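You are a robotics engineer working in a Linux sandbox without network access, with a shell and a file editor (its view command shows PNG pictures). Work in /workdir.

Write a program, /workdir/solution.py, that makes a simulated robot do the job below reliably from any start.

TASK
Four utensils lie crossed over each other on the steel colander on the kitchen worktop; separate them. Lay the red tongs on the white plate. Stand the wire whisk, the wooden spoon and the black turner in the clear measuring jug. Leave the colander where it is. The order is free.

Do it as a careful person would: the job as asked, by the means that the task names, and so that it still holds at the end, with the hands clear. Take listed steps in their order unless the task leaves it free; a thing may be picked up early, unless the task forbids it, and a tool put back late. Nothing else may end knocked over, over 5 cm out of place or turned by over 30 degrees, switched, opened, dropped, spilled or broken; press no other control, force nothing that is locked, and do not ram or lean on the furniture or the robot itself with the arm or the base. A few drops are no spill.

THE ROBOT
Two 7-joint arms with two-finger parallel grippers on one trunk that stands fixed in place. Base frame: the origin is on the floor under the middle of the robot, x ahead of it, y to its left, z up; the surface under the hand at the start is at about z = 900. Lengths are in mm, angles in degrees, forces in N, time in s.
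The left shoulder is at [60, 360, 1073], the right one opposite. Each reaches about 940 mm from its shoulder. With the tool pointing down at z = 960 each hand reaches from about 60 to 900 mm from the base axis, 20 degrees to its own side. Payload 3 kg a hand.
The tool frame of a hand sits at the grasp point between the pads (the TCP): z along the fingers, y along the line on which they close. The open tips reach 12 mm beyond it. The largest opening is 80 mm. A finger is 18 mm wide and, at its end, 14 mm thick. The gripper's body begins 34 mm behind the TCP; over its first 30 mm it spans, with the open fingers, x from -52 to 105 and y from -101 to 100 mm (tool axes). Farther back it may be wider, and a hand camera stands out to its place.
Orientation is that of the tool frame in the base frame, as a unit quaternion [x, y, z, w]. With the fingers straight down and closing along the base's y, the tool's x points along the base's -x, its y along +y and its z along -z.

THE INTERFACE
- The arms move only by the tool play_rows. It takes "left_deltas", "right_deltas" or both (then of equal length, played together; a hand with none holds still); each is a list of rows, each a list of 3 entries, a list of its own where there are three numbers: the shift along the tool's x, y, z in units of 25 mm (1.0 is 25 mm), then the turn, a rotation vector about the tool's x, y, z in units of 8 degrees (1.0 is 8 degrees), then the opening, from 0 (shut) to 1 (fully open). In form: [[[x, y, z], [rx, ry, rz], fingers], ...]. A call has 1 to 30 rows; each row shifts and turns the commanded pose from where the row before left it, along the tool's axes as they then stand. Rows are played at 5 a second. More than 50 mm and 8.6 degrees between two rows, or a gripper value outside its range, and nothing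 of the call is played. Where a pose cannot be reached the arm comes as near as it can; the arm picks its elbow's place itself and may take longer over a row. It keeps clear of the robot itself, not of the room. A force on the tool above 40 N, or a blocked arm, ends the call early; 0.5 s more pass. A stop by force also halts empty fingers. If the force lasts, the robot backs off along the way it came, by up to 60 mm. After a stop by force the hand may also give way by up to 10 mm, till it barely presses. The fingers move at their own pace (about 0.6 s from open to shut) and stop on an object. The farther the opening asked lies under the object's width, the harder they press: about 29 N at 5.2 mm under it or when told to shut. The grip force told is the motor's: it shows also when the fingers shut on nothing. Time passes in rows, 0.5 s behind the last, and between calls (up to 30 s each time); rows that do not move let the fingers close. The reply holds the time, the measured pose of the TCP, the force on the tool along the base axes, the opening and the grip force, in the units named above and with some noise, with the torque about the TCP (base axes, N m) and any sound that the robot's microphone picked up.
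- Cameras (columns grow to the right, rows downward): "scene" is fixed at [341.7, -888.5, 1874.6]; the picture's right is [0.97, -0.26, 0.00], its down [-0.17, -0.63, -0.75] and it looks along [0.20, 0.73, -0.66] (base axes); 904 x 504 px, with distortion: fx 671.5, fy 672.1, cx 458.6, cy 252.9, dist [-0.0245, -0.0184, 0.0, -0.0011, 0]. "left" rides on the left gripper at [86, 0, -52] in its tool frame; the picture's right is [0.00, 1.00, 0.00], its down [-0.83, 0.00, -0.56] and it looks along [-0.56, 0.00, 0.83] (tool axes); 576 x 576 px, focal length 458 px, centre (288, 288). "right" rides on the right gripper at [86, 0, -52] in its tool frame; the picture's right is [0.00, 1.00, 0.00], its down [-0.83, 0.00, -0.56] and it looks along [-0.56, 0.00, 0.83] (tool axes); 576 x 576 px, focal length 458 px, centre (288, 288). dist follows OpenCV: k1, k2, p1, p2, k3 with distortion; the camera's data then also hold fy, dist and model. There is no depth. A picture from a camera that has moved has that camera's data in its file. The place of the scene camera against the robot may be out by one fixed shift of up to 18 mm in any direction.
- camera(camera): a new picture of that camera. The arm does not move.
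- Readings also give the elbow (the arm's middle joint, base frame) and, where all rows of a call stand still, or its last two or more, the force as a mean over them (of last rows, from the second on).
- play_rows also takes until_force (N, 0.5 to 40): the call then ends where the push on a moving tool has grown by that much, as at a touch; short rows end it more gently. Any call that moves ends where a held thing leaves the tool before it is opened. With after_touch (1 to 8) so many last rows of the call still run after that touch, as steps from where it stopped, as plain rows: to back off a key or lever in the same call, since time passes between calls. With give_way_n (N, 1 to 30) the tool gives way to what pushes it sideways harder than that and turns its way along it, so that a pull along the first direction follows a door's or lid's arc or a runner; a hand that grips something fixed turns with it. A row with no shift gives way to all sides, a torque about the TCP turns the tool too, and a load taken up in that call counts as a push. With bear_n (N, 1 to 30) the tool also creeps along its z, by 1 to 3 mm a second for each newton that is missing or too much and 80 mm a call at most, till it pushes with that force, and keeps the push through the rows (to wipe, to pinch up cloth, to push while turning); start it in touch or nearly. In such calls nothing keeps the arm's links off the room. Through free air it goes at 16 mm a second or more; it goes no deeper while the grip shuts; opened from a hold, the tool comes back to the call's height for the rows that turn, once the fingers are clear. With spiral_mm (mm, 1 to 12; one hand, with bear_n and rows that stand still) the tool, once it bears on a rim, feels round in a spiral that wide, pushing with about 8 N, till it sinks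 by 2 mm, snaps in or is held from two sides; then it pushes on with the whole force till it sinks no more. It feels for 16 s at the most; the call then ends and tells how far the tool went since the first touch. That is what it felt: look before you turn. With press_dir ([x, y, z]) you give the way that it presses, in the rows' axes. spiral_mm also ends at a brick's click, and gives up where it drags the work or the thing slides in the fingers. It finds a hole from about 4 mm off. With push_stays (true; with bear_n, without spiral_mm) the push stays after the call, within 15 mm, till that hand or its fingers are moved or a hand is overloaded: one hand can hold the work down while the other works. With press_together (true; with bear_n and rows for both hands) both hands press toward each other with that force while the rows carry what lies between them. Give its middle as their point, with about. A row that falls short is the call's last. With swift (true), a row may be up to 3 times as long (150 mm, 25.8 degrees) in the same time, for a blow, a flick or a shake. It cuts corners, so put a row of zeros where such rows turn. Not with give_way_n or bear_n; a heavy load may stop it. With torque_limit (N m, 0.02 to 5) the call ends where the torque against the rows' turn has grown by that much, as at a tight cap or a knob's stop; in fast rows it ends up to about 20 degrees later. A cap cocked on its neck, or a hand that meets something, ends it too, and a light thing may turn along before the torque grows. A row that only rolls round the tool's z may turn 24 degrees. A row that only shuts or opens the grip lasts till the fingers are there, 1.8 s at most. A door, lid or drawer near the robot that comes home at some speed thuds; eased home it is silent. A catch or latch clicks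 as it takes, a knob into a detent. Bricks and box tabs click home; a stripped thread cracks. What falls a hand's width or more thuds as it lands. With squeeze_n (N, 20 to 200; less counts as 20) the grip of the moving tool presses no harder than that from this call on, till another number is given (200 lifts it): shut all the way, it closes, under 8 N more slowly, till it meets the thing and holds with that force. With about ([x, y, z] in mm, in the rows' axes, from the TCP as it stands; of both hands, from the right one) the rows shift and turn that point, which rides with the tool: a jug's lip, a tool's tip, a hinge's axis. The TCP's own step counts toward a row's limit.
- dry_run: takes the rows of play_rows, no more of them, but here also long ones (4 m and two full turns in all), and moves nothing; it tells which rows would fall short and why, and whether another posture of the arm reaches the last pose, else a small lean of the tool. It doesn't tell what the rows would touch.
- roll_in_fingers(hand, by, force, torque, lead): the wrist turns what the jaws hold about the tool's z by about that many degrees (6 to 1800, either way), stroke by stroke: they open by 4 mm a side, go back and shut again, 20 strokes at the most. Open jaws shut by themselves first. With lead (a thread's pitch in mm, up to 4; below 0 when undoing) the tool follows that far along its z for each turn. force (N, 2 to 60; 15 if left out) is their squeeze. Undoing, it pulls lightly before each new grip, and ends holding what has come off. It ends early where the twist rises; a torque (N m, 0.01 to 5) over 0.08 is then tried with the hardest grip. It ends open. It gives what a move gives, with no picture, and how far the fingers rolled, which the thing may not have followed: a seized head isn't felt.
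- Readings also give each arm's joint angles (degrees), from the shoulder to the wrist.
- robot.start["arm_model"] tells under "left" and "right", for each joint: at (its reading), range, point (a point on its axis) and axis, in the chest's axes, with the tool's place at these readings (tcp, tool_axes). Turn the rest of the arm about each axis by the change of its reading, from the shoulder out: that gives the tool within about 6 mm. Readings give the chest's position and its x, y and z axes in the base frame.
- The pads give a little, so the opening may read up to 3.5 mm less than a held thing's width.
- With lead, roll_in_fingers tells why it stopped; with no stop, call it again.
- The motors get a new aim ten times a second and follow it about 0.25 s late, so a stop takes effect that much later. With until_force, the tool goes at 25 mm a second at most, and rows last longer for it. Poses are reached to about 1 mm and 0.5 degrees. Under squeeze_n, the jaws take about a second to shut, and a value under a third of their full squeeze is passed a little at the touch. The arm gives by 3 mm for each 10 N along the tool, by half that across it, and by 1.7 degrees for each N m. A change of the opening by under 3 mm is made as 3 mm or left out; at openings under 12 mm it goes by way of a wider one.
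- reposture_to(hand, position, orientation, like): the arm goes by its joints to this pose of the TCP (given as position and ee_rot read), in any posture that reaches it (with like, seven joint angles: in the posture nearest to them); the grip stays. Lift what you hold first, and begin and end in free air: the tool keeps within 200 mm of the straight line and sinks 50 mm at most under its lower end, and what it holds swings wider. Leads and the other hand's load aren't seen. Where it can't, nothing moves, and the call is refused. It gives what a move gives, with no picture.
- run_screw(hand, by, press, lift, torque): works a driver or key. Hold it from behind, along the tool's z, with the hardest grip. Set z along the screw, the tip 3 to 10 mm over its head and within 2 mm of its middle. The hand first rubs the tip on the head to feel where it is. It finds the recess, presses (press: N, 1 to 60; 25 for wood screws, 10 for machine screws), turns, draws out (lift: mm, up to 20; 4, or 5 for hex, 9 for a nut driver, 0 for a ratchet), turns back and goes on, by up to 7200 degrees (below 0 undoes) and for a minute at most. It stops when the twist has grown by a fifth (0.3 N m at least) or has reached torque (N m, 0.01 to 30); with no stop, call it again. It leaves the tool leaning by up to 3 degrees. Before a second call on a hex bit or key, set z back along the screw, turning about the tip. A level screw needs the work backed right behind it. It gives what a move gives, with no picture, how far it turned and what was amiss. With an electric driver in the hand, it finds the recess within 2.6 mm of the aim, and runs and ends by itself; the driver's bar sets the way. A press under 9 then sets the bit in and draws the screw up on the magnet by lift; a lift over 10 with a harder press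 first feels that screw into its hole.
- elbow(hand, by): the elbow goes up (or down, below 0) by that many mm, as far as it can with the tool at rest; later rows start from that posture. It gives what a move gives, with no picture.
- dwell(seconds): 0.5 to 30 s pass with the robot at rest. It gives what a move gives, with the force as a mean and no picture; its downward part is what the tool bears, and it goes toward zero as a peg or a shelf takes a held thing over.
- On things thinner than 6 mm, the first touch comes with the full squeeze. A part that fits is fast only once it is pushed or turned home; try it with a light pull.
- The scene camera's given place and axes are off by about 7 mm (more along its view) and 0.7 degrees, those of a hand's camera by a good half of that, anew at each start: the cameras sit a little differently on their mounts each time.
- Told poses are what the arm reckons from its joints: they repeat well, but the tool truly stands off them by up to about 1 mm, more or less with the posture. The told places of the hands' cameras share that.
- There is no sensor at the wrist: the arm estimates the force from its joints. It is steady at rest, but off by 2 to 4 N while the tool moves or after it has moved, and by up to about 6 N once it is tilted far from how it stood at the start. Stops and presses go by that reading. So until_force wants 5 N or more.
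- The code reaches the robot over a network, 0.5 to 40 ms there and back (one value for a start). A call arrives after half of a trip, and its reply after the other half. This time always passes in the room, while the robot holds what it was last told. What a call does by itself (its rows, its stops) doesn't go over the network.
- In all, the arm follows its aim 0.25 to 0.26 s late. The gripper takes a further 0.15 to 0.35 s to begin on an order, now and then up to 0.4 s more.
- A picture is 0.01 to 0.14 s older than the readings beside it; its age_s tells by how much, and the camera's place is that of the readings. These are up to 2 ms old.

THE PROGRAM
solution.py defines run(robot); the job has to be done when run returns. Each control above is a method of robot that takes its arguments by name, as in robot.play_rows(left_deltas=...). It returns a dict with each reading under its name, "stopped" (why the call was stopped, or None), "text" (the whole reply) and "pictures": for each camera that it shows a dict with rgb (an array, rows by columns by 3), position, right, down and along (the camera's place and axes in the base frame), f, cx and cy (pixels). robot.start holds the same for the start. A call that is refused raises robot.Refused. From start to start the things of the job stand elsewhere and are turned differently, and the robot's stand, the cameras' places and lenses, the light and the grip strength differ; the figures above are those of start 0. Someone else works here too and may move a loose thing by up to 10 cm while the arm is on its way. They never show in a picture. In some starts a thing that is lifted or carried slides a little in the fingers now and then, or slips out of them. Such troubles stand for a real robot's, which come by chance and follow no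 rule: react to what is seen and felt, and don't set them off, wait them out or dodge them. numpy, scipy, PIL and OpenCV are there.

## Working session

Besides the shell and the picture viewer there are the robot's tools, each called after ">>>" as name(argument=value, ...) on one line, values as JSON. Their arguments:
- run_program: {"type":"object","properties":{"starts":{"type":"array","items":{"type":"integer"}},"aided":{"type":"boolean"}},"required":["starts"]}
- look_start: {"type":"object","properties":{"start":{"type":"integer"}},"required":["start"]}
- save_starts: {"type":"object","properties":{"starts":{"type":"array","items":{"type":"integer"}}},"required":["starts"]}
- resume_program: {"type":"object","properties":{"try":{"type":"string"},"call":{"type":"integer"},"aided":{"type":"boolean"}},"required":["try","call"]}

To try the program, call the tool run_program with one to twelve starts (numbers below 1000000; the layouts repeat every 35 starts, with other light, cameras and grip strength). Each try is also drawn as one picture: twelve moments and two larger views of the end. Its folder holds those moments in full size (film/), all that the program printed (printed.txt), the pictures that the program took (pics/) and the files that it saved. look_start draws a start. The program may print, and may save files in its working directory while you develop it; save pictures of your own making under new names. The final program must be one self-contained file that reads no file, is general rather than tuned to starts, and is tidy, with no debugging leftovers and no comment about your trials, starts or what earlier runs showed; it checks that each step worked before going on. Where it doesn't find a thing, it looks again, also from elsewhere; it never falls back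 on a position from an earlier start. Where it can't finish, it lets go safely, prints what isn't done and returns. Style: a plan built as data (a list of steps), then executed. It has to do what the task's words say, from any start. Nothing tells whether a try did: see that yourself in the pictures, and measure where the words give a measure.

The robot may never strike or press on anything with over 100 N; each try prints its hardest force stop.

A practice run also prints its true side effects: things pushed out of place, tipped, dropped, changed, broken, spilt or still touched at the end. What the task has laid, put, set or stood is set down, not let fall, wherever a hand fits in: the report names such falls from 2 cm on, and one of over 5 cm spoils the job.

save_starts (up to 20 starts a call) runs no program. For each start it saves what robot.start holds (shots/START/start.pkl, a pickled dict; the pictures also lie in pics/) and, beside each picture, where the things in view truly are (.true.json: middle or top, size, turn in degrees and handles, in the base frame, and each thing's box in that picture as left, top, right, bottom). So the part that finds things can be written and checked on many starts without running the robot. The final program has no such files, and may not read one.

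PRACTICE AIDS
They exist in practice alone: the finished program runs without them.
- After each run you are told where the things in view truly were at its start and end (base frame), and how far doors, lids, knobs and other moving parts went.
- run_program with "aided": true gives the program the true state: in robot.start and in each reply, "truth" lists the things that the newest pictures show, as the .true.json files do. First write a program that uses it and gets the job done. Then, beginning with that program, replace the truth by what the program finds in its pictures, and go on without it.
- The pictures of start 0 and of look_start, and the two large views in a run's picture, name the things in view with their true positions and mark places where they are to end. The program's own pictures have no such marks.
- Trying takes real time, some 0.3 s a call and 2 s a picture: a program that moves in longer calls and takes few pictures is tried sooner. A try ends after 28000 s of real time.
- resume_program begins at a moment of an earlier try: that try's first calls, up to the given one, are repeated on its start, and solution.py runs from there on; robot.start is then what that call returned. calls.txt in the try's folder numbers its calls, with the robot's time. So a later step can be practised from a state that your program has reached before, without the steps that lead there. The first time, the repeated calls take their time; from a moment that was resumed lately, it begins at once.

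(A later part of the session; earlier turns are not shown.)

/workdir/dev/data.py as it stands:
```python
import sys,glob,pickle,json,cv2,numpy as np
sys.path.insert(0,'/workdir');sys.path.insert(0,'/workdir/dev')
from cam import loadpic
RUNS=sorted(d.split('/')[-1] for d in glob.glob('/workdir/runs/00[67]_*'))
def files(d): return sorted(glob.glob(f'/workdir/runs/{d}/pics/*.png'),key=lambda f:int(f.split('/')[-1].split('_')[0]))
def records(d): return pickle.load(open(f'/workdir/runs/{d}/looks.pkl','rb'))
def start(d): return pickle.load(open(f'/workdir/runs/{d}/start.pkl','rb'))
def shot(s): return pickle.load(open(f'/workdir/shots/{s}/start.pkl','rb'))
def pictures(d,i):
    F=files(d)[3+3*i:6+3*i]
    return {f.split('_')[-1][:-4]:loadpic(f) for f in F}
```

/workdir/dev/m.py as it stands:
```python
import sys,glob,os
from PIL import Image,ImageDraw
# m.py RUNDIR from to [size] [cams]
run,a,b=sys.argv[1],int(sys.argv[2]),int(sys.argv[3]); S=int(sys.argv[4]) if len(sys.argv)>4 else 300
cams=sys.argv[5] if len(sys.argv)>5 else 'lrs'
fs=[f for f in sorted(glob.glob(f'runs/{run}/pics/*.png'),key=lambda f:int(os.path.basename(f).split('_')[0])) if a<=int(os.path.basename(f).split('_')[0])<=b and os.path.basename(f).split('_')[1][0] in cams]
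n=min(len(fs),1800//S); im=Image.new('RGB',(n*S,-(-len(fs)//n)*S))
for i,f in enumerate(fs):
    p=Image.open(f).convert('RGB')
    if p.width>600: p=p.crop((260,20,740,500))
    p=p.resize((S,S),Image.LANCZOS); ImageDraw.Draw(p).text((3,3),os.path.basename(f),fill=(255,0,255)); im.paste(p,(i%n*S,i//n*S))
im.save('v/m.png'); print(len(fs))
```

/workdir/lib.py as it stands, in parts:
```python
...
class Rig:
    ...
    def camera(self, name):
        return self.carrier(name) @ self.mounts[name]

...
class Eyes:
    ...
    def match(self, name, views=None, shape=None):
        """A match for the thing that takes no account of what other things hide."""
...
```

>>> resume_program(try="036_start2122", call=98, aided=true)

```text
start 2122: the program crashed; ended at 212 s after 1 calls; force stops 0; side effects: whisk is still touched; picture: runs/037_start2122/film.png
truly, at the start (base frame, mm): tongs middle [891.0, 16.0, 1048.0], turned 180.0 degrees; dinner plate middle [630.0, 145.0, 912.0], turned -90.0 degrees; whisk middle [888.0, -98.0, 1044.0], turned -169.0 degrees; measuring jug middle [595.0, -150.0, 972.0], turned -122.0 degrees; wooden spoon middle [837.0, -9.0, 1032.0], turned -90.0 degrees; turner middle [926.0, -10.0, 1032.0], turned -91.0 degrees; colander middle [886.0, -9.0, 962.0], turned -90.0 degrees; microwave door middle [772.0, 36.0, 1542.0], turned to 0.0 degrees (shut 0.0, open 100.0); hood light switch middle [775.0, -380.0, 1395.0], turned to 7.0 degrees (shut -7.0, open 7.0)
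truly, at the end (base frame, mm): tongs middle [647.0, 145.0, 939.0], turned -50.0 degrees; dinner plate middle [630.0, 145.0, 912.0], turned -90.0 degrees; whisk middle [730.0, -153.0, 1268.0], turned -176.0 degrees; measuring jug middle [595.0, -150.0, 972.0], turned -122.0 degrees; wooden spoon middle [837.0, -3.0, 1032.0], turned -90.0 degrees; turner middle [926.0, -10.0, 1032.0], turned -91.0 degrees; colander middle [886.0, -9.0, 962.0], turned -90.0 degrees; microwave door middle [772.0, 36.0, 1542.0], turned to 0.0 degrees (shut 0.0, open 100.0); hood light switch middle [775.0, -380.0, 1395.0], turned to 7.0 degrees (shut -7.0, open 7.0)
truly, parts that move: microwave door turns from 0 (shut) to 100 (open) degrees: 0 at the start, 0 to 0 on the way, 0 at the end; hood light switch turns from -7 (shut) to 7 (open) degrees: 7 at the start, 7 to 7 on the way, 7 at the end; front left hob knob turns from 0 (shut) to 240 (open) degrees: 0 at the start, 0 to 0 on the way, 0 at the end; back left hob knob turns from 0 (shut) to 240 (open) degrees: 0 at the start, 0 to 0 on the way, 0 at the end; oven function knob turns from 0 (shut) to 120 (open) degrees: 0 at the start, 0 to 0 on the way, 0 at the end; top kitchen drawer slides from 0 (shut) to 410 (open) mm: 0 at the start, 0 to 0 on the way, 0 at the end; middle kitchen drawer slides from 0 (shut) to 410 (open) mm: 0 at the start, 0 to 0 on the way, 0 at the end
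Traceback (most recent call last):
  File "solution.py", line 5, in run
    print(round(r["time"], 1), r["right_grip_width"], r["right_finger_force"], r["right_position"], str(w)[:230])
                ~^^^^^^^^
KeyError: 'time'
```

```bash
cd /workdir && cat > solution.py <<'EOF'
def run(robot):
    for i in range(20):
        r = robot.camera(camera="right" if i % 3 else "scene")
        d = robot.dwell(seconds=0.5)
        truth = d.get("truth") or r.get("truth") or []
        w = [t for t in truth if "whisk" in str(t)]
        print(round(d["time"], 1), d["right_grip_width"], d["right_finger_force"], str(w)[:150], d["stopped"],
              [l for l in d["text"].splitlines() if "sound" in l])
EOF
```

```text
(no output)
```

>>> resume_program(try="036_start2122", call=98, aided=true)

```text
start 2122: the program ran to its end; ended at 233 s after 40 calls; force stops 0; side effects: whisk on the floor; picture: runs/038_start2122/film.png
truly, at the start (base frame, mm): tongs middle [891.0, 16.0, 1048.0], turned 180.0 degrees; dinner plate middle [630.0, 145.0, 912.0], turned -90.0 degrees; whisk middle [888.0, -98.0, 1044.0], turned -169.0 degrees; measuring jug middle [595.0, -150.0, 972.0], turned -122.0 degrees; wooden spoon middle [837.0, -9.0, 1032.0], turned -90.0 degrees; turner middle [926.0, -10.0, 1032.0], turned -91.0 degrees; colander middle [886.0, -9.0, 962.0], turned -90.0 degrees; microwave door middle [772.0, 36.0, 1542.0], turned to 0.0 degrees (shut 0.0, open 100.0); hood light switch middle [775.0, -380.0, 1395.0], turned to 7.0 degrees (shut -7.0, open 7.0)
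truly, at the end (base frame, mm): tongs middle [647.0, 145.0, 939.0], turned -50.0 degrees; dinner plate middle [630.0, 145.0, 912.0], turned -90.0 degrees; whisk middle [209.0, -384.0, 16.0], turned -39.0 degrees; measuring jug middle [595.0, -149.0, 972.0], turned -125.0 degrees; wooden spoon middle [837.0, -3.0, 1032.0], turned -90.0 degrees; turner middle [926.0, -10.0, 1032.0], turned -91.0 degrees; colander middle [886.0, -9.0, 962.0], turned -90.0 degrees; microwave timer dial middle [744.0, -189.0, 1500.0], turned to 0.0 degrees (shut 0.0, open 300.0); microwave door middle [772.0, 36.0, 1542.0], turned to 0.0 degrees (shut 0.0, open 100.0); hood light switch middle [775.0, -380.0, 1395.0], turned to 7.0 degrees (shut -7.0, open 7.0); microwave turntable middle [918.0, 27.0, 1459.0], turned to 0.0 degrees (shut 0.0, open 90.0)
truly, parts that move: microwave door turns from 0 (shut) to 100 (open) degrees: 0 at the start, 0 to 0 on the way, 0 at the end; hood light switch turns from -7 (shut) to 7 (open) degrees: 7 at the start, 7 to 7 on the way, 7 at the end; microwave timer dial turns from 0 (shut) to 300 (open) degrees: 0 at the start, 0 to 0 on the way, 0 at the end; microwave turntable turns from 0 (shut) to 90 (open) degrees: 0 at the start, 0 to 0 on the way, 0 at the end
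, 'tilt': 57, 'foot_top_z': [746.0, 1011.0], 'handles': None []
219.7 0.0 33.8 [{'name': 'whisk', 'centre': [209.0, -384.0, 16.0], 'size': [289.0, 56.0, 53.0], 'yaw': -39.0, 'tilt': 171, 'foot_top_z': [-33.0, 66.0], 'handles': [[ None []
220.7 0.0 33.2 [{'name': 'whisk', 'centre': [209.0, -384.0, 16.0], 'size': [289.0, 56.0, 53.0], 'yaw': -39.0, 'tilt': 171, 'foot_top_z': [-33.0, 66.0], 'handles': [[ None []
221.7 0.0 33.7 [{'name': 'whisk', 'centre': [209.0, -384.0, 16.0], 'size': [289.0, 56.0, 53.0], 'yaw': -39.0, 'tilt': 171, 'foot_top_z': [-33.0, 66.0], 'handles': [[ None []
222.7 0.0 33.6 [{'name': 'whisk', 'centre': [209.0, -384.0, 16.0], 'size': [289.0, 56.0, 53.0], 'yaw': -39.0, 'tilt': 171, 'foot_top_z': [-33.0, 66.0], 'handles': [[ None []
223.7 0.0 32.6 [{'name': 'whisk', 'centre': [209.0, -384.0, 16.0], 'size': [289.0, 56.0, 53.0], 'yaw': -39.0, 'tilt': 171, 'foot_top_z': [-33.0, 66.0], 'handles': [[ None []
224.8 0.0 33.1 [{'name': 'whisk', 'centre': [209.0, -384.0, 16.0], 'size': [289.0, 56.0, 53.0], 'yaw': -39.0, 'tilt': 171, 'foot_top_z': [-33.0, 66.0], 'handles': [[ None []
225.8 0.0 33.3 [{'name': 'whisk', 'centre': [209.0, -384.0, 16.0], 'size': [289.0, 56.0, 53.0], 'yaw': -39.0, 'tilt': 171, 'foot_top_z': [-33.0, 66.0], 'handles': [[ None []
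226.8 0.0 33.0 [{'name': 'whisk', 'centre': [209.0, -384.0, 16.0], 'size': [289.0, 56.0, 53.0], 'yaw': -39.0, 'tilt': 171, 'foot_top_z': [-33.0, 66.0], 'handles': [[ None []
227.8 0.0 33.9 [{'name': 'whisk', 'centre': [209.0, -384.0, 16.0], 'size': [289.0, 56.0, 53.0], 'yaw': -39.0, 'tilt': 171, 'foot_top_z': [-33.0, 66.0], 'handles': [[ None []
228.9 0.0 33.5 [{'name': 'whisk', 'centre': [209.0, -384.0, 16.0], 'size': [289.0, 56.0, 53.0], 'yaw': -39.0, 'tilt': 171, 'foot_top_z': [-33.0, 66.0], 'handles': [[ None []
229.9 0.0 33.0 [{'name': 'whisk', 'centre': [209.0, -384.0, 16.0], 'size': [289.0, 56.0, 53.0], 'yaw': -39.0, 'tilt': 171, 'foot_top_z': [-33.0, 66.0], 'handles': [[ None []
230.9 0.0 33.6 [{'name': 'whisk', 'centre': [209.0, -384.0, 16.0], 'size': [289.0, 56.0, 53.0], 'yaw': -39.0, 'tilt': 171, 'foot_top_z': [-33.0, 66.0], 'handles': [[ None []
231.9 0.0 33.0 [{'name': 'whisk', 'centre': [209.0, -384.0, 16.0], 'size': [289.0, 56.0, 53.0], 'yaw': -39.0, 'tilt': 171, 'foot_top_z': [-33.0, 66.0], 'handles': [[ None []
233.0 0.0 33.7 [{'name': 'whisk', 'centre': [209.0, -384.0, 16.0], 'size': [289.0, 56.0, 53.0], 'yaw': -39.0, 'tilt': 171, 'foot_top_z': [-33.0, 66.0], 'handles': [[ None []
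```

```bash
cd /workdir && cp /tmp/solution_v14.py solution.py; sed -n 200,260p src/p6_views.py; cat dev/reseek.py; cat dev/replay.py
```

```text
        """For each pixel, the depth at which the furniture, the robot and these balls begin to hide things."""
        balls = np.concatenate([self.robot, balls])
        spots, depths = self.project(apply(inverse(self.camera), balls[:, :3]))
        image = np.full(self.rgb.shape[:2], 9999, np.float32)
        for i in np.argsort(-depths):
            if depths[i] > balls[i, 3] and abs(spots[i]) < 9999:
                cv2.circle(image, (round(spots[i].real), round(spots[i].imag)),
                           round(self.focal * balls[i, 3] / depths[i]), float(depths[i]), -1)
        if kitchen is not None:
            rows, columns = np.mgrid[4:image.shape[0]:8, 4:image.shape[1]:8]
            offsets = (columns + 1j * rows - self.centre) / self.focal
            sights = np.dstack([offsets.real, offsets.imag, np.ones(offsets.shape)])
            depths = free_sight(kitchen, self.camera[:3, 3], sights @ self.camera[:3, :3].T).astype(np.float32)
            image = np.minimum(image, cv2.resize(depths, image.shape[::-1], interpolation=cv2.INTER_LINEAR))
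        image[self.glare] = 0
        return image

    def pieces(self, shape, poses):
        """The pieces of the shape's outline at each pose: their spots, directions, depths and weights."""
        local = (inverse(self.camera) @ poses).astype(np.float32)
        corners, square = shape.seen_from(-(local[:, None, :3, 3] @ local[:, :3, :3])[:, 0])
        spots, depth = self.project(corners @ np.swapaxes(local[:, :3, :3], 1, 2) + local[:, None, :3, 3])
        run = np.diff(spots, axis=1)
        return spots[:, :-1] + run / 2, run / (np.abs(run) + 1e-6), depth[:, 1:], square[:, 1:] * shape.weights

    def evidence(self, shape, poses, tolerance, cover):
        """For each pose and each side of the outline: how well the picture bears it out, and how much of it it shows.

        Both come to 1 at most for the two sides together; what is far away counts less.
        """
        spots, run, depth, weight = self.pieces(shape, poses)
        weight *= ((sample(cover, spots) > depth) & (depth > 40)) * np.minimum(500 / depth, 1)
        sigma = 1.7 * 2 ** (min(round(np.log2(1 + (tolerance * self.focal / np.median(depth[::7]) / 1.7) ** 2)), 6) / 2)
        edge, double = self.edges_at(spots, sigma), run * run
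        edge = edge[..., 0] * double.real + edge[..., 1] * double.imag
        inward = 1j * run * np.maximum(shape.reach * self.focal / depth, np.float32(0.7 * sigma))
        inside, outside = (self.distance_at(spots + side * inward, shape.tint, sigma) for side in (1, -1))
        colour = np.tanh((outside - inside) / shape.tint.step) / 2 - shape.tint.strict * np.clip(inside - 1.3, 0, 1)
        return np.array([weight * np.where(shape.reach > 0, edge / 2 + colour, edge), weight]) @ shape.sides


def nudges(steps, pivot=np.zeros(3)):
    """Poses from steps (..., 6): a shift, and a rotation vector in degrees about the pivot."""
    flat = Rotation.from_rotvec(steps[..., 3:].reshape(-1, 3), degrees=True).as_matrix()
    rotation = flat.reshape(*steps.shape[:-1], 3, 3)
    return pose(steps[..., :3] + pivot - rotation @ pivot, rotation)


def climb(rate, spread, rng, rounds=12, count=150):
    """The step for which rate(steps) is highest, sought by drawing steps ever closer round the best."""
    middle, scatter = np.zeros(len(spread)), np.diag(spread)
    for _ in range(rounds):
        steps = middle + rng.normal(size=(count, len(scatter))) @ scatter
        best = steps[np.argsort(-rate(steps))[:count // 7]]
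        middle, scatter = best.mean(0), (best - middle) / len(best) ** 0.5
    return middle
# reseek.py: redo the seeks of utensils that were unknown in later surveys
import sys,glob;sys.path.insert(0,'/workdir/dev')
from st import *
from ev import views_of,trace_of
def er(n,at,tr):
    L=UTENSILS[n].length;o={'tongs':6,'whisk':4}.get(n,0)
    return np.linalg.norm(on_axis(at,0,L)-on_axis(tr,o,L+o),axis=1).max()
def one(a):
    d,i,n=a;T=trace_of(d);e=T['events'][i];j=job_at(d,T['states'][1]['call'])
    j.layout.kitchen=e['kitchen'];j.layout.things={k:v for k,v in e['est'].items() if k!=n and (k in e['before'] or LOOKING_ORDER.index(k)<LOOKING_ORDER.index(n))};j.eyes.views=views_of(d,e)
    _f=lib.Match.find;out=[]
    def f(self,*a,**k):
        r=_f(self,*a,**k);out.append(f'{r.score:.2f}/{r.shown:.1f}');return r
    lib.Match.find=f;j.eyes.update([n]);lib.Match.find=_f
    return f"{d} {i} {n} was {round(er(n,e['est'][n],e['truth'][n])) if n in e['est'] else None} now {round(er(n,j.layout.things[n],e['truth'][n])) if n in j.layout.things else None} "+' '.join(out)
if __name__=='__main__':
    cv2.setNumThreads(1);A=[]
    for f in sorted(glob.glob('/workdir/runs/*/trace.pkl')):
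        d=f.split('/')[3]
        if int(d[:3])<17 or d=='022_start92': continue
        for i,E in enumerate(trace_of(d)['events']):
            if E['method']=='update' and i>3: A+=[(d,i,n) for n in E['found'] if n in UTENSILS and n not in E['before'] and n in E['truth']]
    A+=[('025_start64',i,'whisk') for i in (51,55,72,76,80)]+[('025_start1002',44,n) for n in('whisk','spoon')]*0
    from multiprocessing import Pool
    with Pool(2) as p:
        for r in p.imap(one,A): print(r,flush=True)
import sys,time;sys.path.insert(0,'/workdir/dev')
from data import *
import lib
from lib import *
from truth import true_kitchen
np.set_printoptions(precision=1,suppress=True,linewidth=200)
REF=pickle.load(open('/workdir/dev/refmounts.pkl','rb'))
class Fake:
    def __init__(s,d): s.start=start(d);s.d=d
    def at(s,i): s.P=pictures(s.d,i)
    def camera(s,camera): return {'pictures':{camera:s.P[camera]}}
FOUND={}
_find=Match.find
def find(self,*a,**k):
    f=_find(self,*a,**k);n=next((n for n,s in SHAPES.items() if s is self.shape),'tongs' if self.shape is SHUT_TONGS else 'pads');FOUND.setdefault(n,[]).append(f);return f
Match.find=find
def err(n,at,tr):
    if n in VESSELS:
        dy=(np.degrees(np.arctan2(*(inverse(tr)@at)[[1,0],0]))+90)%(360 if n=='jug' else 180)-90
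        return np.linalg.norm((at-tr)[:3,3]),0 if n=='plate' else dy
    L=UTENSILS[n].length;o={'tongs':6,'whisk':4}.get(n,0)
    return tuple(np.linalg.norm(on_axis(at,0,L)-on_axis(tr,o,L+o),axis=1))
def tilt(d,rig): return ' '.join(str(np.degrees(Rotation.from_matrix((inverse(REF[d][h])@rig.mounts[h])[:3,:3]).as_rotvec())) for h in HANDS) if d in REF else ''
def replay(d,upto=99):
    R=records(d);rob=Fake(d);rig=Rig(rob);lay=Layout();t0=time.process_time();eyes=Eyes(rig,lay);rob.at(0);eyes.renew_views();eyes.find_kitchen();log=[]
    def kit():
        k=inverse(true_kitchen(R[0]['s'],pose,turn))@lay.kitchen;return f"kitchen {k[:2,3]} {np.degrees(k[1,0]):.1f} tilt {tilt(d,rig)}"
    out=[f"{d} {kit()} q{FOUND['kitchen'][-1].quality:.2f}"];heldname=None
    for i,r in enumerate(R[:upto]):
        rob.at(i);was=rig.now;rig.now=r['now'];t0=time.process_time();FOUND.clear()
        if r['held']: heldname=r['held'][1];lay.things.pop(heldname,None)
        elif heldname:
            if heldname in r['before']: lay.things[heldname]=r['before'][heldname]
            heldname=None
        before=dict(lay.things)
        if i==0: eyes.update(VESSELS)
        elif i==1: eyes.add_views(HANDS)
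        elif i==2:
            eyes.add_views([h for h in HANDS if np.abs(np.subtract(was[h+'_position'],rig.now[h+'_position'])).max()>3]);eyes.update();eyes.adjust();out[0]+=' -> '+kit()
        else:
            eyes.renew_views()
            if r['held']: eyes.find_in_hand(*r['held'])
            eyes.follow_all()
        est={**lay.things,**eyes.carried}
        row=[];E={}
        for n in LOOKING_ORDER:
            tr=r['truth'].get(n);e=E[n]=err(n,est[n],tr) if n in est and tr is not None else None
            row.append(f"{n[:2].upper() if n==heldname else n[:2]} "+(f'{e[0]:.0f},{e[1]:.0f}' if e else 'NONE')+' q'+'>'.join(f'{x.quality*100:.0f}/{x.shown:.1f}' for x in FOUND.get(n,[])))
        log.append(dict(est=est,before=before,found=dict(FOUND),mounts=dict(rig.mounts),kitchen=lay.kitchen,t=time.process_time()-t0,err=E,held=heldname,step=r['step'],seen=set(eyes.seen),missed=set(eyes.missed)))
        out.append(f"{i:2d} {r['step'][:3]} t{time.process_time()-t0:2.0f} "+' | '.join(row))
    pickle.dump(log,open(f'/tmp/rp_{d}.pkl','wb'));open(f'/tmp/rp_{d}.txt','w').write('\n'.join(out)+'\n');return out
if __name__=='__main__':
    cv2.setNumThreads(1)
    from multiprocessing import Pool
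    ds=[d for d in RUNS if len(sys.argv)<3 or d.split('start')[1] in sys.argv[2:]]
    with Pool(2) as p: p.starmap(replay,[(d,int(sys.argv[1])) for d in ds],1)
```

```bash
cd /workdir && head -8 runs/038_start2122/printed.txt | cut -c1-330; python3 dev/m.py 038_start2122 0 135 300 lrs; cat dev/ev.py | head -40; cat dev/st.py; cat dev/spy.py | head -80
```

```text
213.5 46.8 36.3 [{'name': 'whisk', 'centre': [730.0, -153.0, 1268.0], 'size': [289.0, 56.0, 53.0], 'yaw': -176.0, 'tilt': 121, 'foot_top_z': [1132.0, 1404.0], 'handle None []
214.5 46.8 36.1 [{'name': 'whisk', 'centre': [728.0, -154.0, 1267.0], 'size': [289.0, 56.0, 53.0], 'yaw': -176.0, 'tilt': 121, 'foot_top_z': [1130.0, 1404.0], 'handle None []
215.6 46.8 36.3 [{'name': 'whisk', 'centre': [728.0, -154.0, 1267.0], 'size': [289.0, 56.0, 53.0], 'yaw': -176.0, 'tilt': 121, 'foot_top_z': [1129.0, 1404.0], 'handle None []
216.6 46.8 35.6 [{'name': 'whisk', 'centre': [728.0, -154.0, 1266.0], 'size': [289.0, 56.0, 53.0], 'yaw': -177.0, 'tilt': 120, 'foot_top_z': [1129.0, 1404.0], 'handle None []
217.6 44.8 26.9 [{'name': 'whisk', 'centre': [721.0, -155.0, 1260.0], 'size': [289.0, 56.0, 53.0], 'yaw': -178.0, 'tilt': 117, 'foot_top_z': [1117.0, 1403.0], 'handle None []
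218.6 0.0 33.1 [{'name': 'whisk', 'centre': [400.0, -309.0, 878.0], 'size': [289.0, 56.0, 53.0], 'yaw': -180.0, 'tilt': 57, 'foot_top_z': [746.0, 1011.0], 'handles': None []
219.7 0.0 33.8 [{'name': 'whisk', 'centre': [209.0, -384.0, 16.0], 'size': [289.0, 56.0, 53.0], 'yaw': -39.0, 'tilt': 171, 'foot_top_z': [-33.0, 66.0], 'handles': [[ None []
220.7 0.0 33.2 [{'name': 'whisk', 'centre': [209.0, -384.0, 16.0], 'size': [289.0, 56.0, 53.0], 'yaw': -39.0, 'tilt': 171, 'foot_top_z': [-33.0, 66.0], 'handles': [[ None []
9
# ev.py run:event:name ... -> the event's last views with estimate (green) and truth (magenta)
import sys;sys.path.insert(0,'/workdir/dev')
from cal import *
from cam import loadpic
def trace_of(d): return pickle.load(open(f'/workdir/runs/{d}/trace.pkl','rb'))
def views_of(d,e):
    F=files(d);return [View(c,loadpic(F[3+i]),cam,rob) for c,i,cam,rob in e['views']]
if __name__=='__main__':
    ims=[];S=int(sys.argv[1])
    for a in sys.argv[2:]:
        d,i,n=a.split(':');e=trace_of(d)['events'][int(i)];sh=HELD_SHAPES[n] if e['held']==n else SHAPES[n];tr=e['truth'].get(n,e['est'].get(n))
        for v in views_of(d,e)[-3:]:
            k=S/170 if v.name=='scene' else S/576
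            im=draw(v,sh,tr,None,k,(255,0,255),False)
            if n in e['est']: draw(v,sh,e['est'][n],im,k,(0,255,0),False)
            if v.name=='scene':
                z=v.project(apply(inverse(v.camera)@tr,sh.middle[None]))[0][0]*k;im=np.pad(im,((S//2,S),(S//2,S),(0,0)));im=im[int(z.imag):int(z.imag)+S,int(z.real):int(z.real)+S].copy()
            cv2.putText(im,f'{d[9:]}:{i} {v.name}',(3,14),0,.5,(0,0,255));ims.append(im[:S,:S])
    cv2.imwrite('/workdir/v/ov.png',mont(ims,3 if len(ims)<=6 and S>320 else 6))
import sys;sys.path.insert(0,'/workdir/dev')
from data import *
import lib
from lib import *
np.set_printoptions(precision=1,suppress=True,linewidth=170)
def build(x):
    if type(x) is dict and x.get('_type')=='Grasp': x.setdefault('met',x['in_hand']);x.setdefault('skew',0)
    if type(x) is dict and x.get('_type')=='Visit': x.setdefault('rise',100*UP)
    if type(x) is dict and x.get('_type')=='Places' and 'rise' in x: x['rises']=x.pop('rise')
    if type(x) is dict and '_type' in x: return getattr(lib,x['_type'])(**{k:build(v) for k,v in x.items() if k!='_type'})
    return {k:build(v) for k,v in x.items()} if type(x) is dict else [build(v) for v in x] if type(x) is list else x
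class Rob:
    class Refused(Exception): pass
    def __init__(s,d): s.start=start(d)
def job_at(d,call,step=None):
    S=[s for s in pickle.load(open(f'/workdir/runs/{d}/trace.pkl','rb'))['states'] if s['call']==call and step in (None,s['step'])][0];S=build(S)
    cal=Eyes.calibrate;Eyes.calibrate=lambda *a:None;j=Job(Rob(d));Eyes.calibrate=cal
    j.layout.kitchen=S['layout'].kitchen;j.layout.things.update(S['layout'].things);j.rig.now=S['now'];j.rig.mounts=S['mounts'];j.route=S['route'];j.held=S['held'];j.in_hand=S.get('in_hand');return j
def desc(v):
    g = inverse(v.grasp.in_hand); z = g[:3, 2]
    return f"{v.hand[0]}{g[0,3]:.0f}p{np.degrees(np.arcsin(z[0])):.0f}r{np.degrees(np.arctan2(z[1],-z[2])):.0f}{'s%d' % v.grasp.skew if v.grasp.skew else ''}:{v.cost:.1f}"
import sys, time, pickle, json, copy
exec(open('/workdir/dev/truth.py').read())
np.set_printoptions(precision=0, suppress=True, linewidth=170)
SHORT = {**NAMES, 'colander': 'colander', 'measuring jug': 'jug', 'dinner plate': 'plate'}
LOG = open('log.txt', 'w')
def log(*a): print(*a, file=LOG, flush=True)
def tl(r):
    t = r.get('truth') or []
    return {x['name']: x for x in (t if isinstance(t, list) else t['things']) if x['name'] in SHORT}
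def desc(v):
    g = inverse(v.grasp.in_hand); z = g[:3, 2]
    return f"{v.hand[0]}{g[0,3]:.0f}p{np.degrees(np.arcsin(z[0])):.0f}r{np.degrees(np.arctan2(z[1],-z[2])):.0f}{'s%d' % v.grasp.skew if v.grasp.skew else ''}:{v.cost:.1f}"

class Spy:
    """Wraps the robot: logs calls and what the truth says has moved."""
    def __init__(self, robot):
        self._r, self.start, self.Refused = robot, robot.start, robot.Refused
        self.T, self.shown, self.n, self.job, self.now, self.inhand = tl(robot.start), {}, 0, None, robot.start, None
        self.shown = dict(self.T)
    def __getattr__(self, name):
        def call(**kw):
            self.n += 1
            try: r = getattr(self._r, name)(**kw)
            except self.Refused as e:
                log(f'  #{self.n} REFUSED', e, kw.get('hand'), np.array(kw.get('like', [])), *[np.array(self.now[h + '_joint angles']) for h in HANDS]); raise
            if 'left_position' in r: self.now = r
            if r.get('stopped'): log(f'  #{self.n} STOPPED', r['stopped'])
            if 'microphone' in r['text'] or 'sound' in r['text']: log(f'  #{self.n} SOUND', [l for l in r['text'].split('\n') if 'sound' in l or 'microphone' in l])
            self.fresh = tl(r); self.T.update(self.fresh)
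            held = self.job and self.job.held
            for k, t in self.fresh.items():
                if SHORT[k] == held:
                    h = self.job.route.place.hand
                    tool = pose(self.now[h + '_position'], Rotation.from_quat(self.now[h + '_ee_rot']).as_matrix())
                    p = apply(inverse(tool), np.array([t['handles'][0], t['centre']]))
                    if self.inhand is None or np.abs(p - self.inhand).max() > 3:
                        log(f'  #{self.n} t{self.now["time"]:.0f} inhand {held}', p.ravel(), 'w', self.now[h + '_grip_width']); self.inhand = p
                    self.shown[k] = t
                elif k not in self.shown or np.abs(np.subtract(t['centre'], self.shown[k]['centre'])).max() > 2.5:
                    log(f'  #{self.n} t{self.now["time"]:.0f} {name} moved {SHORT[k]}', self.shown.get(k, {}).get('centre'), '->', t['centre'], 'z', t['foot_top_z'], 'yaw', t['yaw'],
                        'tcp', *[np.array(self.now[h + '_position']) for h in HANDS]); self.shown[k] = t
            if not held: self.inhand = None
            return r
        return call


MARK = {'whisk': 61, 'spoon': 90, 'turner': 58, 'tongs': 129}
EVENTS, FOUND, NPIC = [], {}, [0]
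def shape_name(shape): return next((n for n, s in SHAPES.items() if s is shape), next((n for n, s in HELD_SHAPES.items() if s is shape), 'pads'))
_find, _view, _add = Match.find, View.__init__, Eyes.add_views
def find(self, *a, **k):
    f = _find(self, *a, **k); FOUND.setdefault(shape_name(self.shape), []).append(f); return f
Match.find = find
def add_views(self, cameras=CAMERAS):
    _add(self, cameras)
    for v in self.views[-len(cameras):]: v.index = NPIC[0]; NPIC[0] += 1
Eyes.add_views = add_views
def err(n, at, tr):
    if n in VESSELS:
        dy = (np.degrees(np.arctan2(*(inverse(tr) @ at)[[1, 0], 0])) + 90) % (360 if n == 'jug' else 180) - 90
        return np.linalg.norm((at - tr)[:3, 3]), 0 if n == 'plate' else dy
    L = UTENSILS[n].length; o = {'tongs': 6, 'whisk': 4}.get(n, 0)
    return tuple(np.linalg.norm(on_axis(at, 0, L) - on_axis(tr, o, L + o), axis=1))
def spy_eyes(method):
    inner = getattr(Eyes, method)
    def outer(self, *a, **k):
        spy = self.rig.robot; FOUND.clear(); before = dict(self.layout.things); t0 = time.process_time()
        out = inner(self, *a, **k)
        est = dict(self.layout.things); truth = fill(Layout(), spy.T, pose, turn).things
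        if method == 'find_in_hand': est[a[1]] = self.rig.tool(a[0]) @ out[0]
        EVENTS.append(dict(method=method, args=a, kw=k, call=spy.n, before=before, est=est, truth=truth, kitchen=self.layout.kitchen, mounts=dict(self.rig.mounts), seen=set(self.seen), missed=set(self.missed),
                           found={n: [(f.at, f.score, f.shown, f.quality) for f in F] for n, F in FOUND.items()}, held=spy.job and spy.job.held,
                           views=[(v.name, v.index, v.camera, v.robot) for v in self.views], now={k: v for k, v in self.rig.now.items() if k not in ('pictures', 'truth', 'arm_model')}))
        row = []
        for n in (a[1],) if method == 'find_in_hand' else LOOKING_ORDER:
            if n in FOUND or method == 'adjust':
                e = '' if n not in truth or n not in est else ' e%.0f,%.0f' % err(n, est[n], truth[n])
                m = moved_by(n, before[n], est[n]) if n in before and n in est else 0
                row.append(n[:2] + ('!' if n in self.missed else '' if n in self.seen or method == 'find_in_hand' else '?') + (' NONE' if n not in est else e) + (f' m{m:.0f}' if m > 4 else '') + ' q' + '>'.join(f'{f.quality*100:.0f}/{f.shown:.1f}' for f in FOUND.get(n, [])))
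        if method == 'find_in_hand': row.append('shift%s%s' % ('' if out[1] else ' UNSURE', ' h%.0f ' % np.linalg.norm(on_axis(est[a[1]], MARK[a[1]]) - on_axis(truth.get(a[1], pose()), MARK[a[1]] + 4 * (a[1] == 'whisk')))) + '%s' % (on_axis(out[0], 0, UTENSILS[a[1]].length) - on_axis(a[2], 0, UTENSILS[a[1]].length)).ravel())
```

View /workdir/v/m.png

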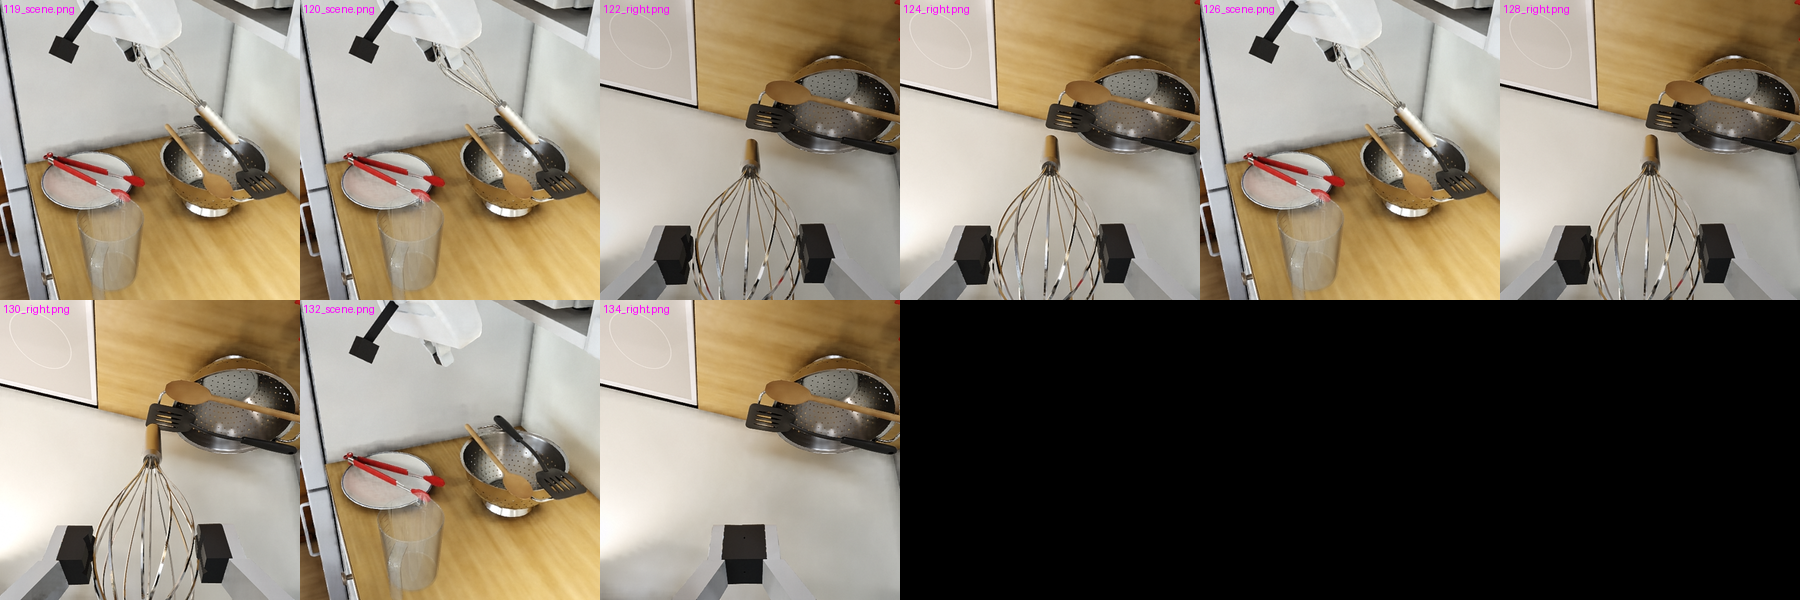

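```bash
cd /workdir && ls runs/*/log.txt | wc -l; ls runs/*/log.txt | sed 's/runs.//; s/_.*//' | uniq -c | tr '\n' ' '; f=$(ls runs/033_*/log.txt | head -1); grep -n -i "whisk" $f | cut -c1-220 | head -40; sed -n 80,140p dev/spy.py
```

```text
111
      4 006      10 007       3 008      12 009       8 010       2 011       8 012       8 013       4 014       6 015       8 016       8 020       8 022       8 025       6 026       8 033 26:#57 t112 choose_route whisk
28:#57 t112 approach whisk
30:#69 t149 grip whisk
31:#72 t157 lift whisk
32:  #73 t159 inhand whisk [-151.   -1.   57.  -73.    6.   36.] w 52.4
33:  #74 t161 inhand whisk [-141.   -2.   82.  -67.    5.   50.] w 52.2
37:  #82 t172 inhand whisk [-139.   -3.   86.  -66.    5.   52.] w 52.2
41:#85 t172 put whisk
42:#85 t172 choose_place whisk
44:  #86 t188 inhand whisk [-136.   -2.   91.  -64.    5.   54.] w 52.2
45:  #90 t203 inhand whisk [-132.   -3.   97.  -62.    5.   58.] w 52.0
46:  #91 t204 inhand whisk [-116.    0.  116.  -52.    7.   68.] w 50.8
50:#103 t222 choose_place whisk
55:  #116 t247 inhand whisk [-113.    1.  119.  -51.    7.   69.] w 50.8
62:  #132 t273 play_rows moved whisk [668.0, -280.0, 1032.0] -> [670.0, -279.0, 1029.0] z [889.0, 1170.0] yaw -80.0 tcp [ 476.   -4. 1209.] [ 674. -301. 1115.]
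64:#136 t275 inspect whisk
        if method == 'find_in_hand': row.append('shift%s%s' % ('' if out[1] else ' UNSURE', ' h%.0f ' % np.linalg.norm(on_axis(est[a[1]], MARK[a[1]]) - on_axis(truth.get(a[1], pose()), MARK[a[1]] + 4 * (a[1] == 'whisk')))) + '%s' % (on_axis(out[0], 0, UTENSILS[a[1]].length) - on_axis(a[2], 0, UTENSILS[a[1]].length)).ravel())
        log(f'    E{len(EVENTS)-1} {method[:3]} v{len(self.views)} t{time.process_time()-t0:.0f}', '|'.join(row))
        return out
    setattr(Eyes, method, outer)
for m in ('update', 'adjust', 'follow_all', 'find_in_hand'): spy_eyes(m)
def moved_by(name, old, new):
    stations = (0, UTENSILS[name].length) if name in UTENSILS else (0,)
    return np.linalg.norm(on_axis(new, *stations) - on_axis(old, *stations), axis=1).max()
def spy_job(name):
    inner = getattr(Job, name)
    def outer(self, *a, **k):
        spy = self.rig.robot; spy.job = self; t0 = time.process_time()
        log(f'#{spy.n} t{spy.now["time"]:.0f} {name}', *a)
        STATES.append(dict(step=name, args=a, call=spy.n, layout=copy.deepcopy(self.layout), route=copy.deepcopy(self.route and replace(self.route, places=replace(self.route.places, poses=None, cost=None, rises=None))),
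                           now={k: v for k, v in self.rig.now.items() if k not in ('pictures', 'truth', 'arm_model')}, mounts=dict(self.rig.mounts), held=self.held, in_hand=self.in_hand))
        try: return inner(self, *a, **k)
        except Trouble as e: log('  TROUBLE' if type(e) is Trouble else '  CHANGE', e); raise
        finally:
            if name in ('choose_route', 'choose_place', 'choose_slide') and self.route: log('  route', desc(self.route.pick), self.route.places.where, f'{self.route.place.cost:.1f} cpu {time.process_time()-t0:.0f}', self.route.place.rise)
            if name == 'lift': log('  width', self.rig.width(self.route.pick.hand), 'of', self.route.pick.grasp.width)
    setattr(Job, name, outer)
STATES = []
for m in ('find_vessels', 'survey', 'choose_route', 'choose_slide', 'approach', 'grip', 'slide', 'lift', 'put', 'inspect', 'choose_place'): spy_job(m)
plain_run = run
def run(robot):
    pickle.dump({k: v for k, v in robot.start.items()}, open('start.pkl', 'wb'))
    t0 = time.time()
    try: plain_run(Spy(robot))
    finally:
        log('real', round(time.time() - t0), 'cpu', round(time.process_time()))
        def plain(x):
            if hasattr(x, '__dataclass_fields__'): return {'_type': type(x).__name__, **{k: plain(v) for k, v in vars(x).items()}}
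            return {k: plain(v) for k, v in x.items()} if type(x) is dict else [plain(v) for v in x] if type(x) is list else x
        for e in EVENTS: e['args'] = [list(a) if isinstance(a, dict) else a for a in e['args']]
        pickle.dump(plain(dict(events=EVENTS, states=STATES)), open('trace.pkl', 'wb'))
```

```bash
cd /workdir && cat > dev/whisks.py <<'EOF'
import re,glob,numpy as np
for f in sorted(glob.glob('runs/*/log.txt')):
    L=open(f).read().split('\n');route=None;cur=None;out=[]
    for l in L:
        m=re.match(r'\s*route (\S+) (.*)',l)
        if m and not cur: route=m.group(1)+' '+m.group(2)[:5]
        m=re.match(r'#\d+ t(\d+) grip whisk',l)
        if m: cur=dict(t0=int(m.group(1)),route=route,pts=[],end='')
        if cur:
            m=re.match(r'\s*#\d+ t(\d+) inhand whisk \[(.*)\] w (\S+)',l)
            if m:
                p=np.array(re.findall(r'-?\d+',m.group(2)),float).reshape(2,3);ax=p[1]-p[0];ax/=np.linalg.norm(ax)
                al=146-p[1]@ax;off=p[1]-(p[1]@ax)*ax
                cur['pts'].append((int(m.group(1))-cur['t0'],np.degrees(np.arcsin(-ax[2])),al,off[0],off[2],float(m.group(3))))
            if 'slipped' in l or 'left the tool' in l: cur['end']='LOST'
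            if re.match(r'#\d+ t(\d+) (inspect|survey|choose_route)',l):
                P=cur['pts']
                if P:
                    s=lambda p:'t%d a%.0f x%.0f o(%.0f,%.0f) w%.1f'%p
                    good=[p for p in P if p[5]>5 and p[5]<62] or P
                    print(f[5:-8].replace('_start',':'),cur['route'],'|',s(good[0]),'|',s(good[-1]),cur['end'])
                cur=None
EOF
python3 dev/whisks.py | awk '$1>="010"' | cut -c1-140
```

```text
014:19 r230p10r30:2.3 jug 1 | t9 a6 x236 o(-1,8) w54.2 | t65 a15 x236 o(0,7) w54.2 
014:20 r240p10r30:2.3 jug 2 | t9 a-8 x243 o(-1,-1) w53.7 | t20 a-7 x243 o(-1,-1) w53.7 
014:29 r215p10r40:3.5 jug 2 | t11 a-14 x223 o(-4,14) w53.3 | t55 a-9 x222 o(-2,12) w53.3 
016:56 r240p0r-40:2.4 jug 2 | t9 a7 x250 o(2,16) w51.7 | t64 a29 x251 o(7,13) w51.5 
016:58 r250p0r30:2.5 jug 1 | t10 a14 x258 o(0,7) w48.2 | t58 a34 x260 o(1,5) w47.9 
016:59 r203p-20r0:1.5 jug 2 | t9 a30 x211 o(-8,14) w48.3 | t41 a31 x209 o(-8,15) w47.2 
016:60 l240p0r-40:2.4 jug 1 | t9 a9 x245 o(2,12) w52.3 | t10 a26 x247 o(5,10) w51.9 
016:61 r229p20r20:2.1 jug 2 | t9 a-21 x233 o(-3,5) w53.3 | t9 a-21 x233 o(-3,5) w53.3 
016:66 r215p-10r30:1.8 jug 1 | t10 a24 x222 o(5,15) w51.6 | t24 a53 x224 o(15,12) w50.7 
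016:67 r215p10r30:1.4 jug 1 | t12 a2 x222 o(-0,18) w52.0 | t53 a25 x224 o(8,19) w50.9 
016:74 r98p0r0:0.2 spare | t9 a3 x103 o(0,-1) w18.6 | t9 a3 x103 o(0,-1) w18.6 
016:74 r190p-10r0:0.6 jug 7 | t10 a13 x195 o(2,-7) w42.6 | t10 a13 x195 o(2,-7) w42.6 
020:109 l240p0r-20:2.0 jug 2 | t10 a-3 x243 o(-1,16) w52.1 | t10 a-3 x243 o(-1,16) w52.1 
020:134 r215p10r40:2.4 jug 2 | t10 a-14 x221 o(-4,16) w53.5 | t49 a-10 x222 o(-3,16) w53.5 
020:205 r240p-10r40:3.2 jug 1 | t10 a9 x243 o(0,7) w53.1 | t28 a12 x242 o(-0,5) w53.1 
020:68 r215p-10r40:1.8 jug 2 | t10 a6 x226 o(1,16) w53.8 | t61 a11 x226 o(3,15) w53.8 
020:72 r231p-20r-20:2.3 jug 1 | t11 a17 x239 o(4,14) w52.6 | t11 a17 x239 o(4,14) w52.6 
020:73 r250p0r40:2.9 jug 2 | t10 a14 x259 o(2,9) w48.5 | t78 a85 x276 o(-11,1) w41.2 
020:76 r230p0r-20:1.9 jug 2 | t10 a9 x239 o(3,16) w52.8 | t45 a19 x239 o(5,13) w52.6 
020:84 r230p10r30:1.9 jug 1 | t11 a2 x238 o(-1,18) w53.2 | t71 a26 x243 o(5,18) w51.8 
022:1002 l251p-30r20:2.7 jug 1 | t10 a42 x259 o(-2,3) w47.8 | t82 a83 x261 o(8,-0) w47.0 
022:1003 r215p10r30:1.8 jug 2 | t11 a4 x226 o(0,17) w53.4 | t128 a29 x231 o(8,18) w52.8 
022:107 r216p-20r10:2.1 jug 1 | t10 a30 x224 o(6,11) w52.9 | t13 a34 x223 o(6,9) w52.7 
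022:57 r240p-10r-40:2.5 jug 2 | t11 a6 x245 o(-2,15) w53.1 | t169 a5 x249 o(-1,16) w51.6 
022:57 r251p-20r-10:2.4 jug 3 | t10 a25 x256 o(8,17) w49.3 | t93 a59 x258 o(8,5) w48.5 
022:62 l163p30r0:0.9 spare | t10 a-17 x167 o(-3,10) w33.9 | t130 a-27 x166 o(-3,6) w33.6 
022:62 r202p0r0:0.8 jug 3 | t11 a17 x204 o(-2,-7) w47.0 | t13 a41 x207 o(-2,-2) w47.0 
022:69 r152p20r20:1.0 spare | t10 a-21 x157 o(-2,3) w29.2 | t28 a-19 x151 o(-2,5) w27.0 
022:69 r190p0r0:0.5 jug 2 | t9 a3 x195 o(-1,-7) w43.3 | t45 a5 x195 o(-1,-5) w43.3 
022:72 r231p-20r-20:2.3 jug 1 | t11 a17 x233 o(4,13) w53.3 | t27 a18 x234 o(4,14) w53.1 
022:92 l251p-30r20:2.7 jug 1 | t10 a41 x261 o(-3,5) w47.0 | t126 a70 x266 o(1,0) w45.2 
025:1002 l251p-30r20:2.7 jug 1 | t10 a42 x260 o(-3,4) w47.6 | t116 a80 x265 o(4,0) w45.2 
025:22 l251p-30r20:2.7 jug 1 | t10 a43 x258 o(-3,5) w48.2 | t84 a86 x258 o(6,1) w47.3 
025:38 r250p0r40:2.9 jug 2 | t10 a13 x260 o(2,12) w47.0 | t131 a67 x272 o(-3,-1) w43.2 
025:39 l240p0r-20:2.0 jug 2 | t10 a-0 x244 o(-0,16) w52.2 | t28 a1 x243 o(0,18) w52.2 
025:57 l251p-30r20:2.7 jug 1 | t10 a28 x257 o(-3,8) w47.9 | t63 a34 x258 o(-3,5) w47.9 
025:64 r165p-10r50:2.6 spare | t9 a11 x168 o(-1,7) w33.5 | t56 a11 x169 o(-1,5) w33.3 
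025:64 r190p0r0:0.5 jug 2 | t11 a-2 x195 o(-1,6) w42.1 | t31 a4 x181 o(-0,5) w37.2 
025:65 r175p0r50:1.9 spare | t10 a2 x179 o(-1,2) w36.7 | t10 a2 x179 o(-1,2) w36.7 
025:65 r202p0r40:1.4 jug 2 | t10 a9 x210 o(0,8) w46.9 | t42 a11 x210 o(1,8) w46.9 
025:92 l251p-30r20:2.7 jug 1 | t11 a40 x261 o(-5,6) w47.0 | t97 a66 x261 o(-1,2) w47.0 
026:1002 r240p-10r-40:2.5 spare | t10 a19 x246 o(-4,11) w52.5 | t64 a7 x249 o(-1,10) w50.5 
026:1002 r202p0r-20:0.8 jug 2 | t10 a9 x207 o(3,16) w47.3 | t32 a17 x208 o(5,17) w46.7 
026:22 r240p-10r-40:2.5 spare | t9 a19 x245 o(5,14) w53.8 | t113 a6 x251 o(1,16) w50.4 
026:22 r190p0r0:0.5 jug 2 | t10 a8 x191 o(2,15) w42.3 | t58 a37 x189 o(12,16) w39.8 
026:37 r231p-20r-10:2.3 jug 1 | t11 a22 x242 o(4,10) w52.8 | t11 a22 x242 o(4,10) w52.8 
026:57 r240p-10r-40:2.5 spare | t9 a7 x246 o(1,13) w53.0 | t68 a6 x248 o(1,14) w52.2 
026:57 r190p0r-20:0.6 jug 2 | t11 a-4 x193 o(-1,14) w41.9 | t11 a-4 x193 o(-1,14) w41.9 
026:64 r151p10r40:2.4 spare | t9 a-10 x154 o(-3,14) w28.3 | t34 a-14 x150 o(-4,16) w26.5 
026:64 r190p0r20:0.6 jug 3 | t9 a-6 x188 o(-2,17) w40.3 | t28 a12 x175 o(4,18) w34.1 
026:92 r240p-10r-40:2.6 spare | t10 a18 x249 o(-4,13) w51.8 | t123 a6 x257 o(-1,11) w48.0 
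026:92 r190p0r-20:0.6 jug 2 | t9 a-3 x194 o(-1,16) w42.0 | t44 a4 x189 o(1,17) w40.0 
033:1023 r215p0r30:1.9 jug 1 | t10 a15 x225 o(3,16) w52.4 | t98 a39 x228 o(13,18) w50.8 
033:1025 r250p0r30:2.6 jug 1 | t10 a1 x255 o(-1,10) w48.8 | t37 a5 x256 o(-1,9) w48.8 
033:1026 r240p-10r50:2.7 jug 2 | t10 a29 x244 o(-5,-4) w53.0 | t110 a48 x246 o(-8,-2) w52.0 
033:1029 r215p0r30:1.5 jug 1 | t10 a-6 x213 o(-6,45) w0.0 | t10 a-6 x213 o(-6,45) w0.0 LOST
033:1029 r240p0r30:2.2 jug 2 | t10 a1 x244 o(-1,5) w53.2 | t42 a4 x245 o(-0,5) w53.2 
033:1030 r230p0r30:2.6 jug 1 | t11 a-1 x236 o(-1,11) w52.6 | t11 a-1 x236 o(-1,11) w52.6 
033:1031 r215p0r30:1.9 jug 1 | t10 a-0 x225 o(-1,13) w52.5 | t10 a-0 x225 o(-1,13) w52.5 
033:1035 r240p10r30:2.3 jug 2 | t10 a9 x245 o(-2,-4) w52.9 | t98 a19 x246 o(-3,-3) w52.9 
033:1048 r215p-10r40:5.8 jug 1 | t11 a11 x223 o(3,14) w52.9 | t52 a28 x223 o(7,14) w52.9 
```

```bash
cd /workdir && cat > solution.py <<'EOF'
import numpy as np
from scipy.spatial.transform import Rotation
np.set_printoptions(precision=0, suppress=True)
def run(robot):
    for i in range(10):
        robot.camera(camera="right")
        d = robot.dwell(seconds=0.5)
        R = Rotation.from_quat(d["right_ee_rot"]).as_matrix()
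        for t in d.get("truth") or []:
            if t["name"] == "whisk":
                p = (np.array([t["handles"][0], t["centre"]]) - d["right_position"]) @ R
                ax = (p[1] - p[0]) / np.linalg.norm(p[1] - p[0])
                print(round(d["time"], 1), d["right_grip_width"], d["right_finger_force"], "a", round(np.degrees(np.arcsin(-ax[2]))), "x", round(146 - p[1] @ ax), p[1] - (p[1] @ ax) * ax, t["centre"], t["tilt"], d["right_position"], 100 * R[2], d["stopped"])
EOF
```

```text
(no output)
```

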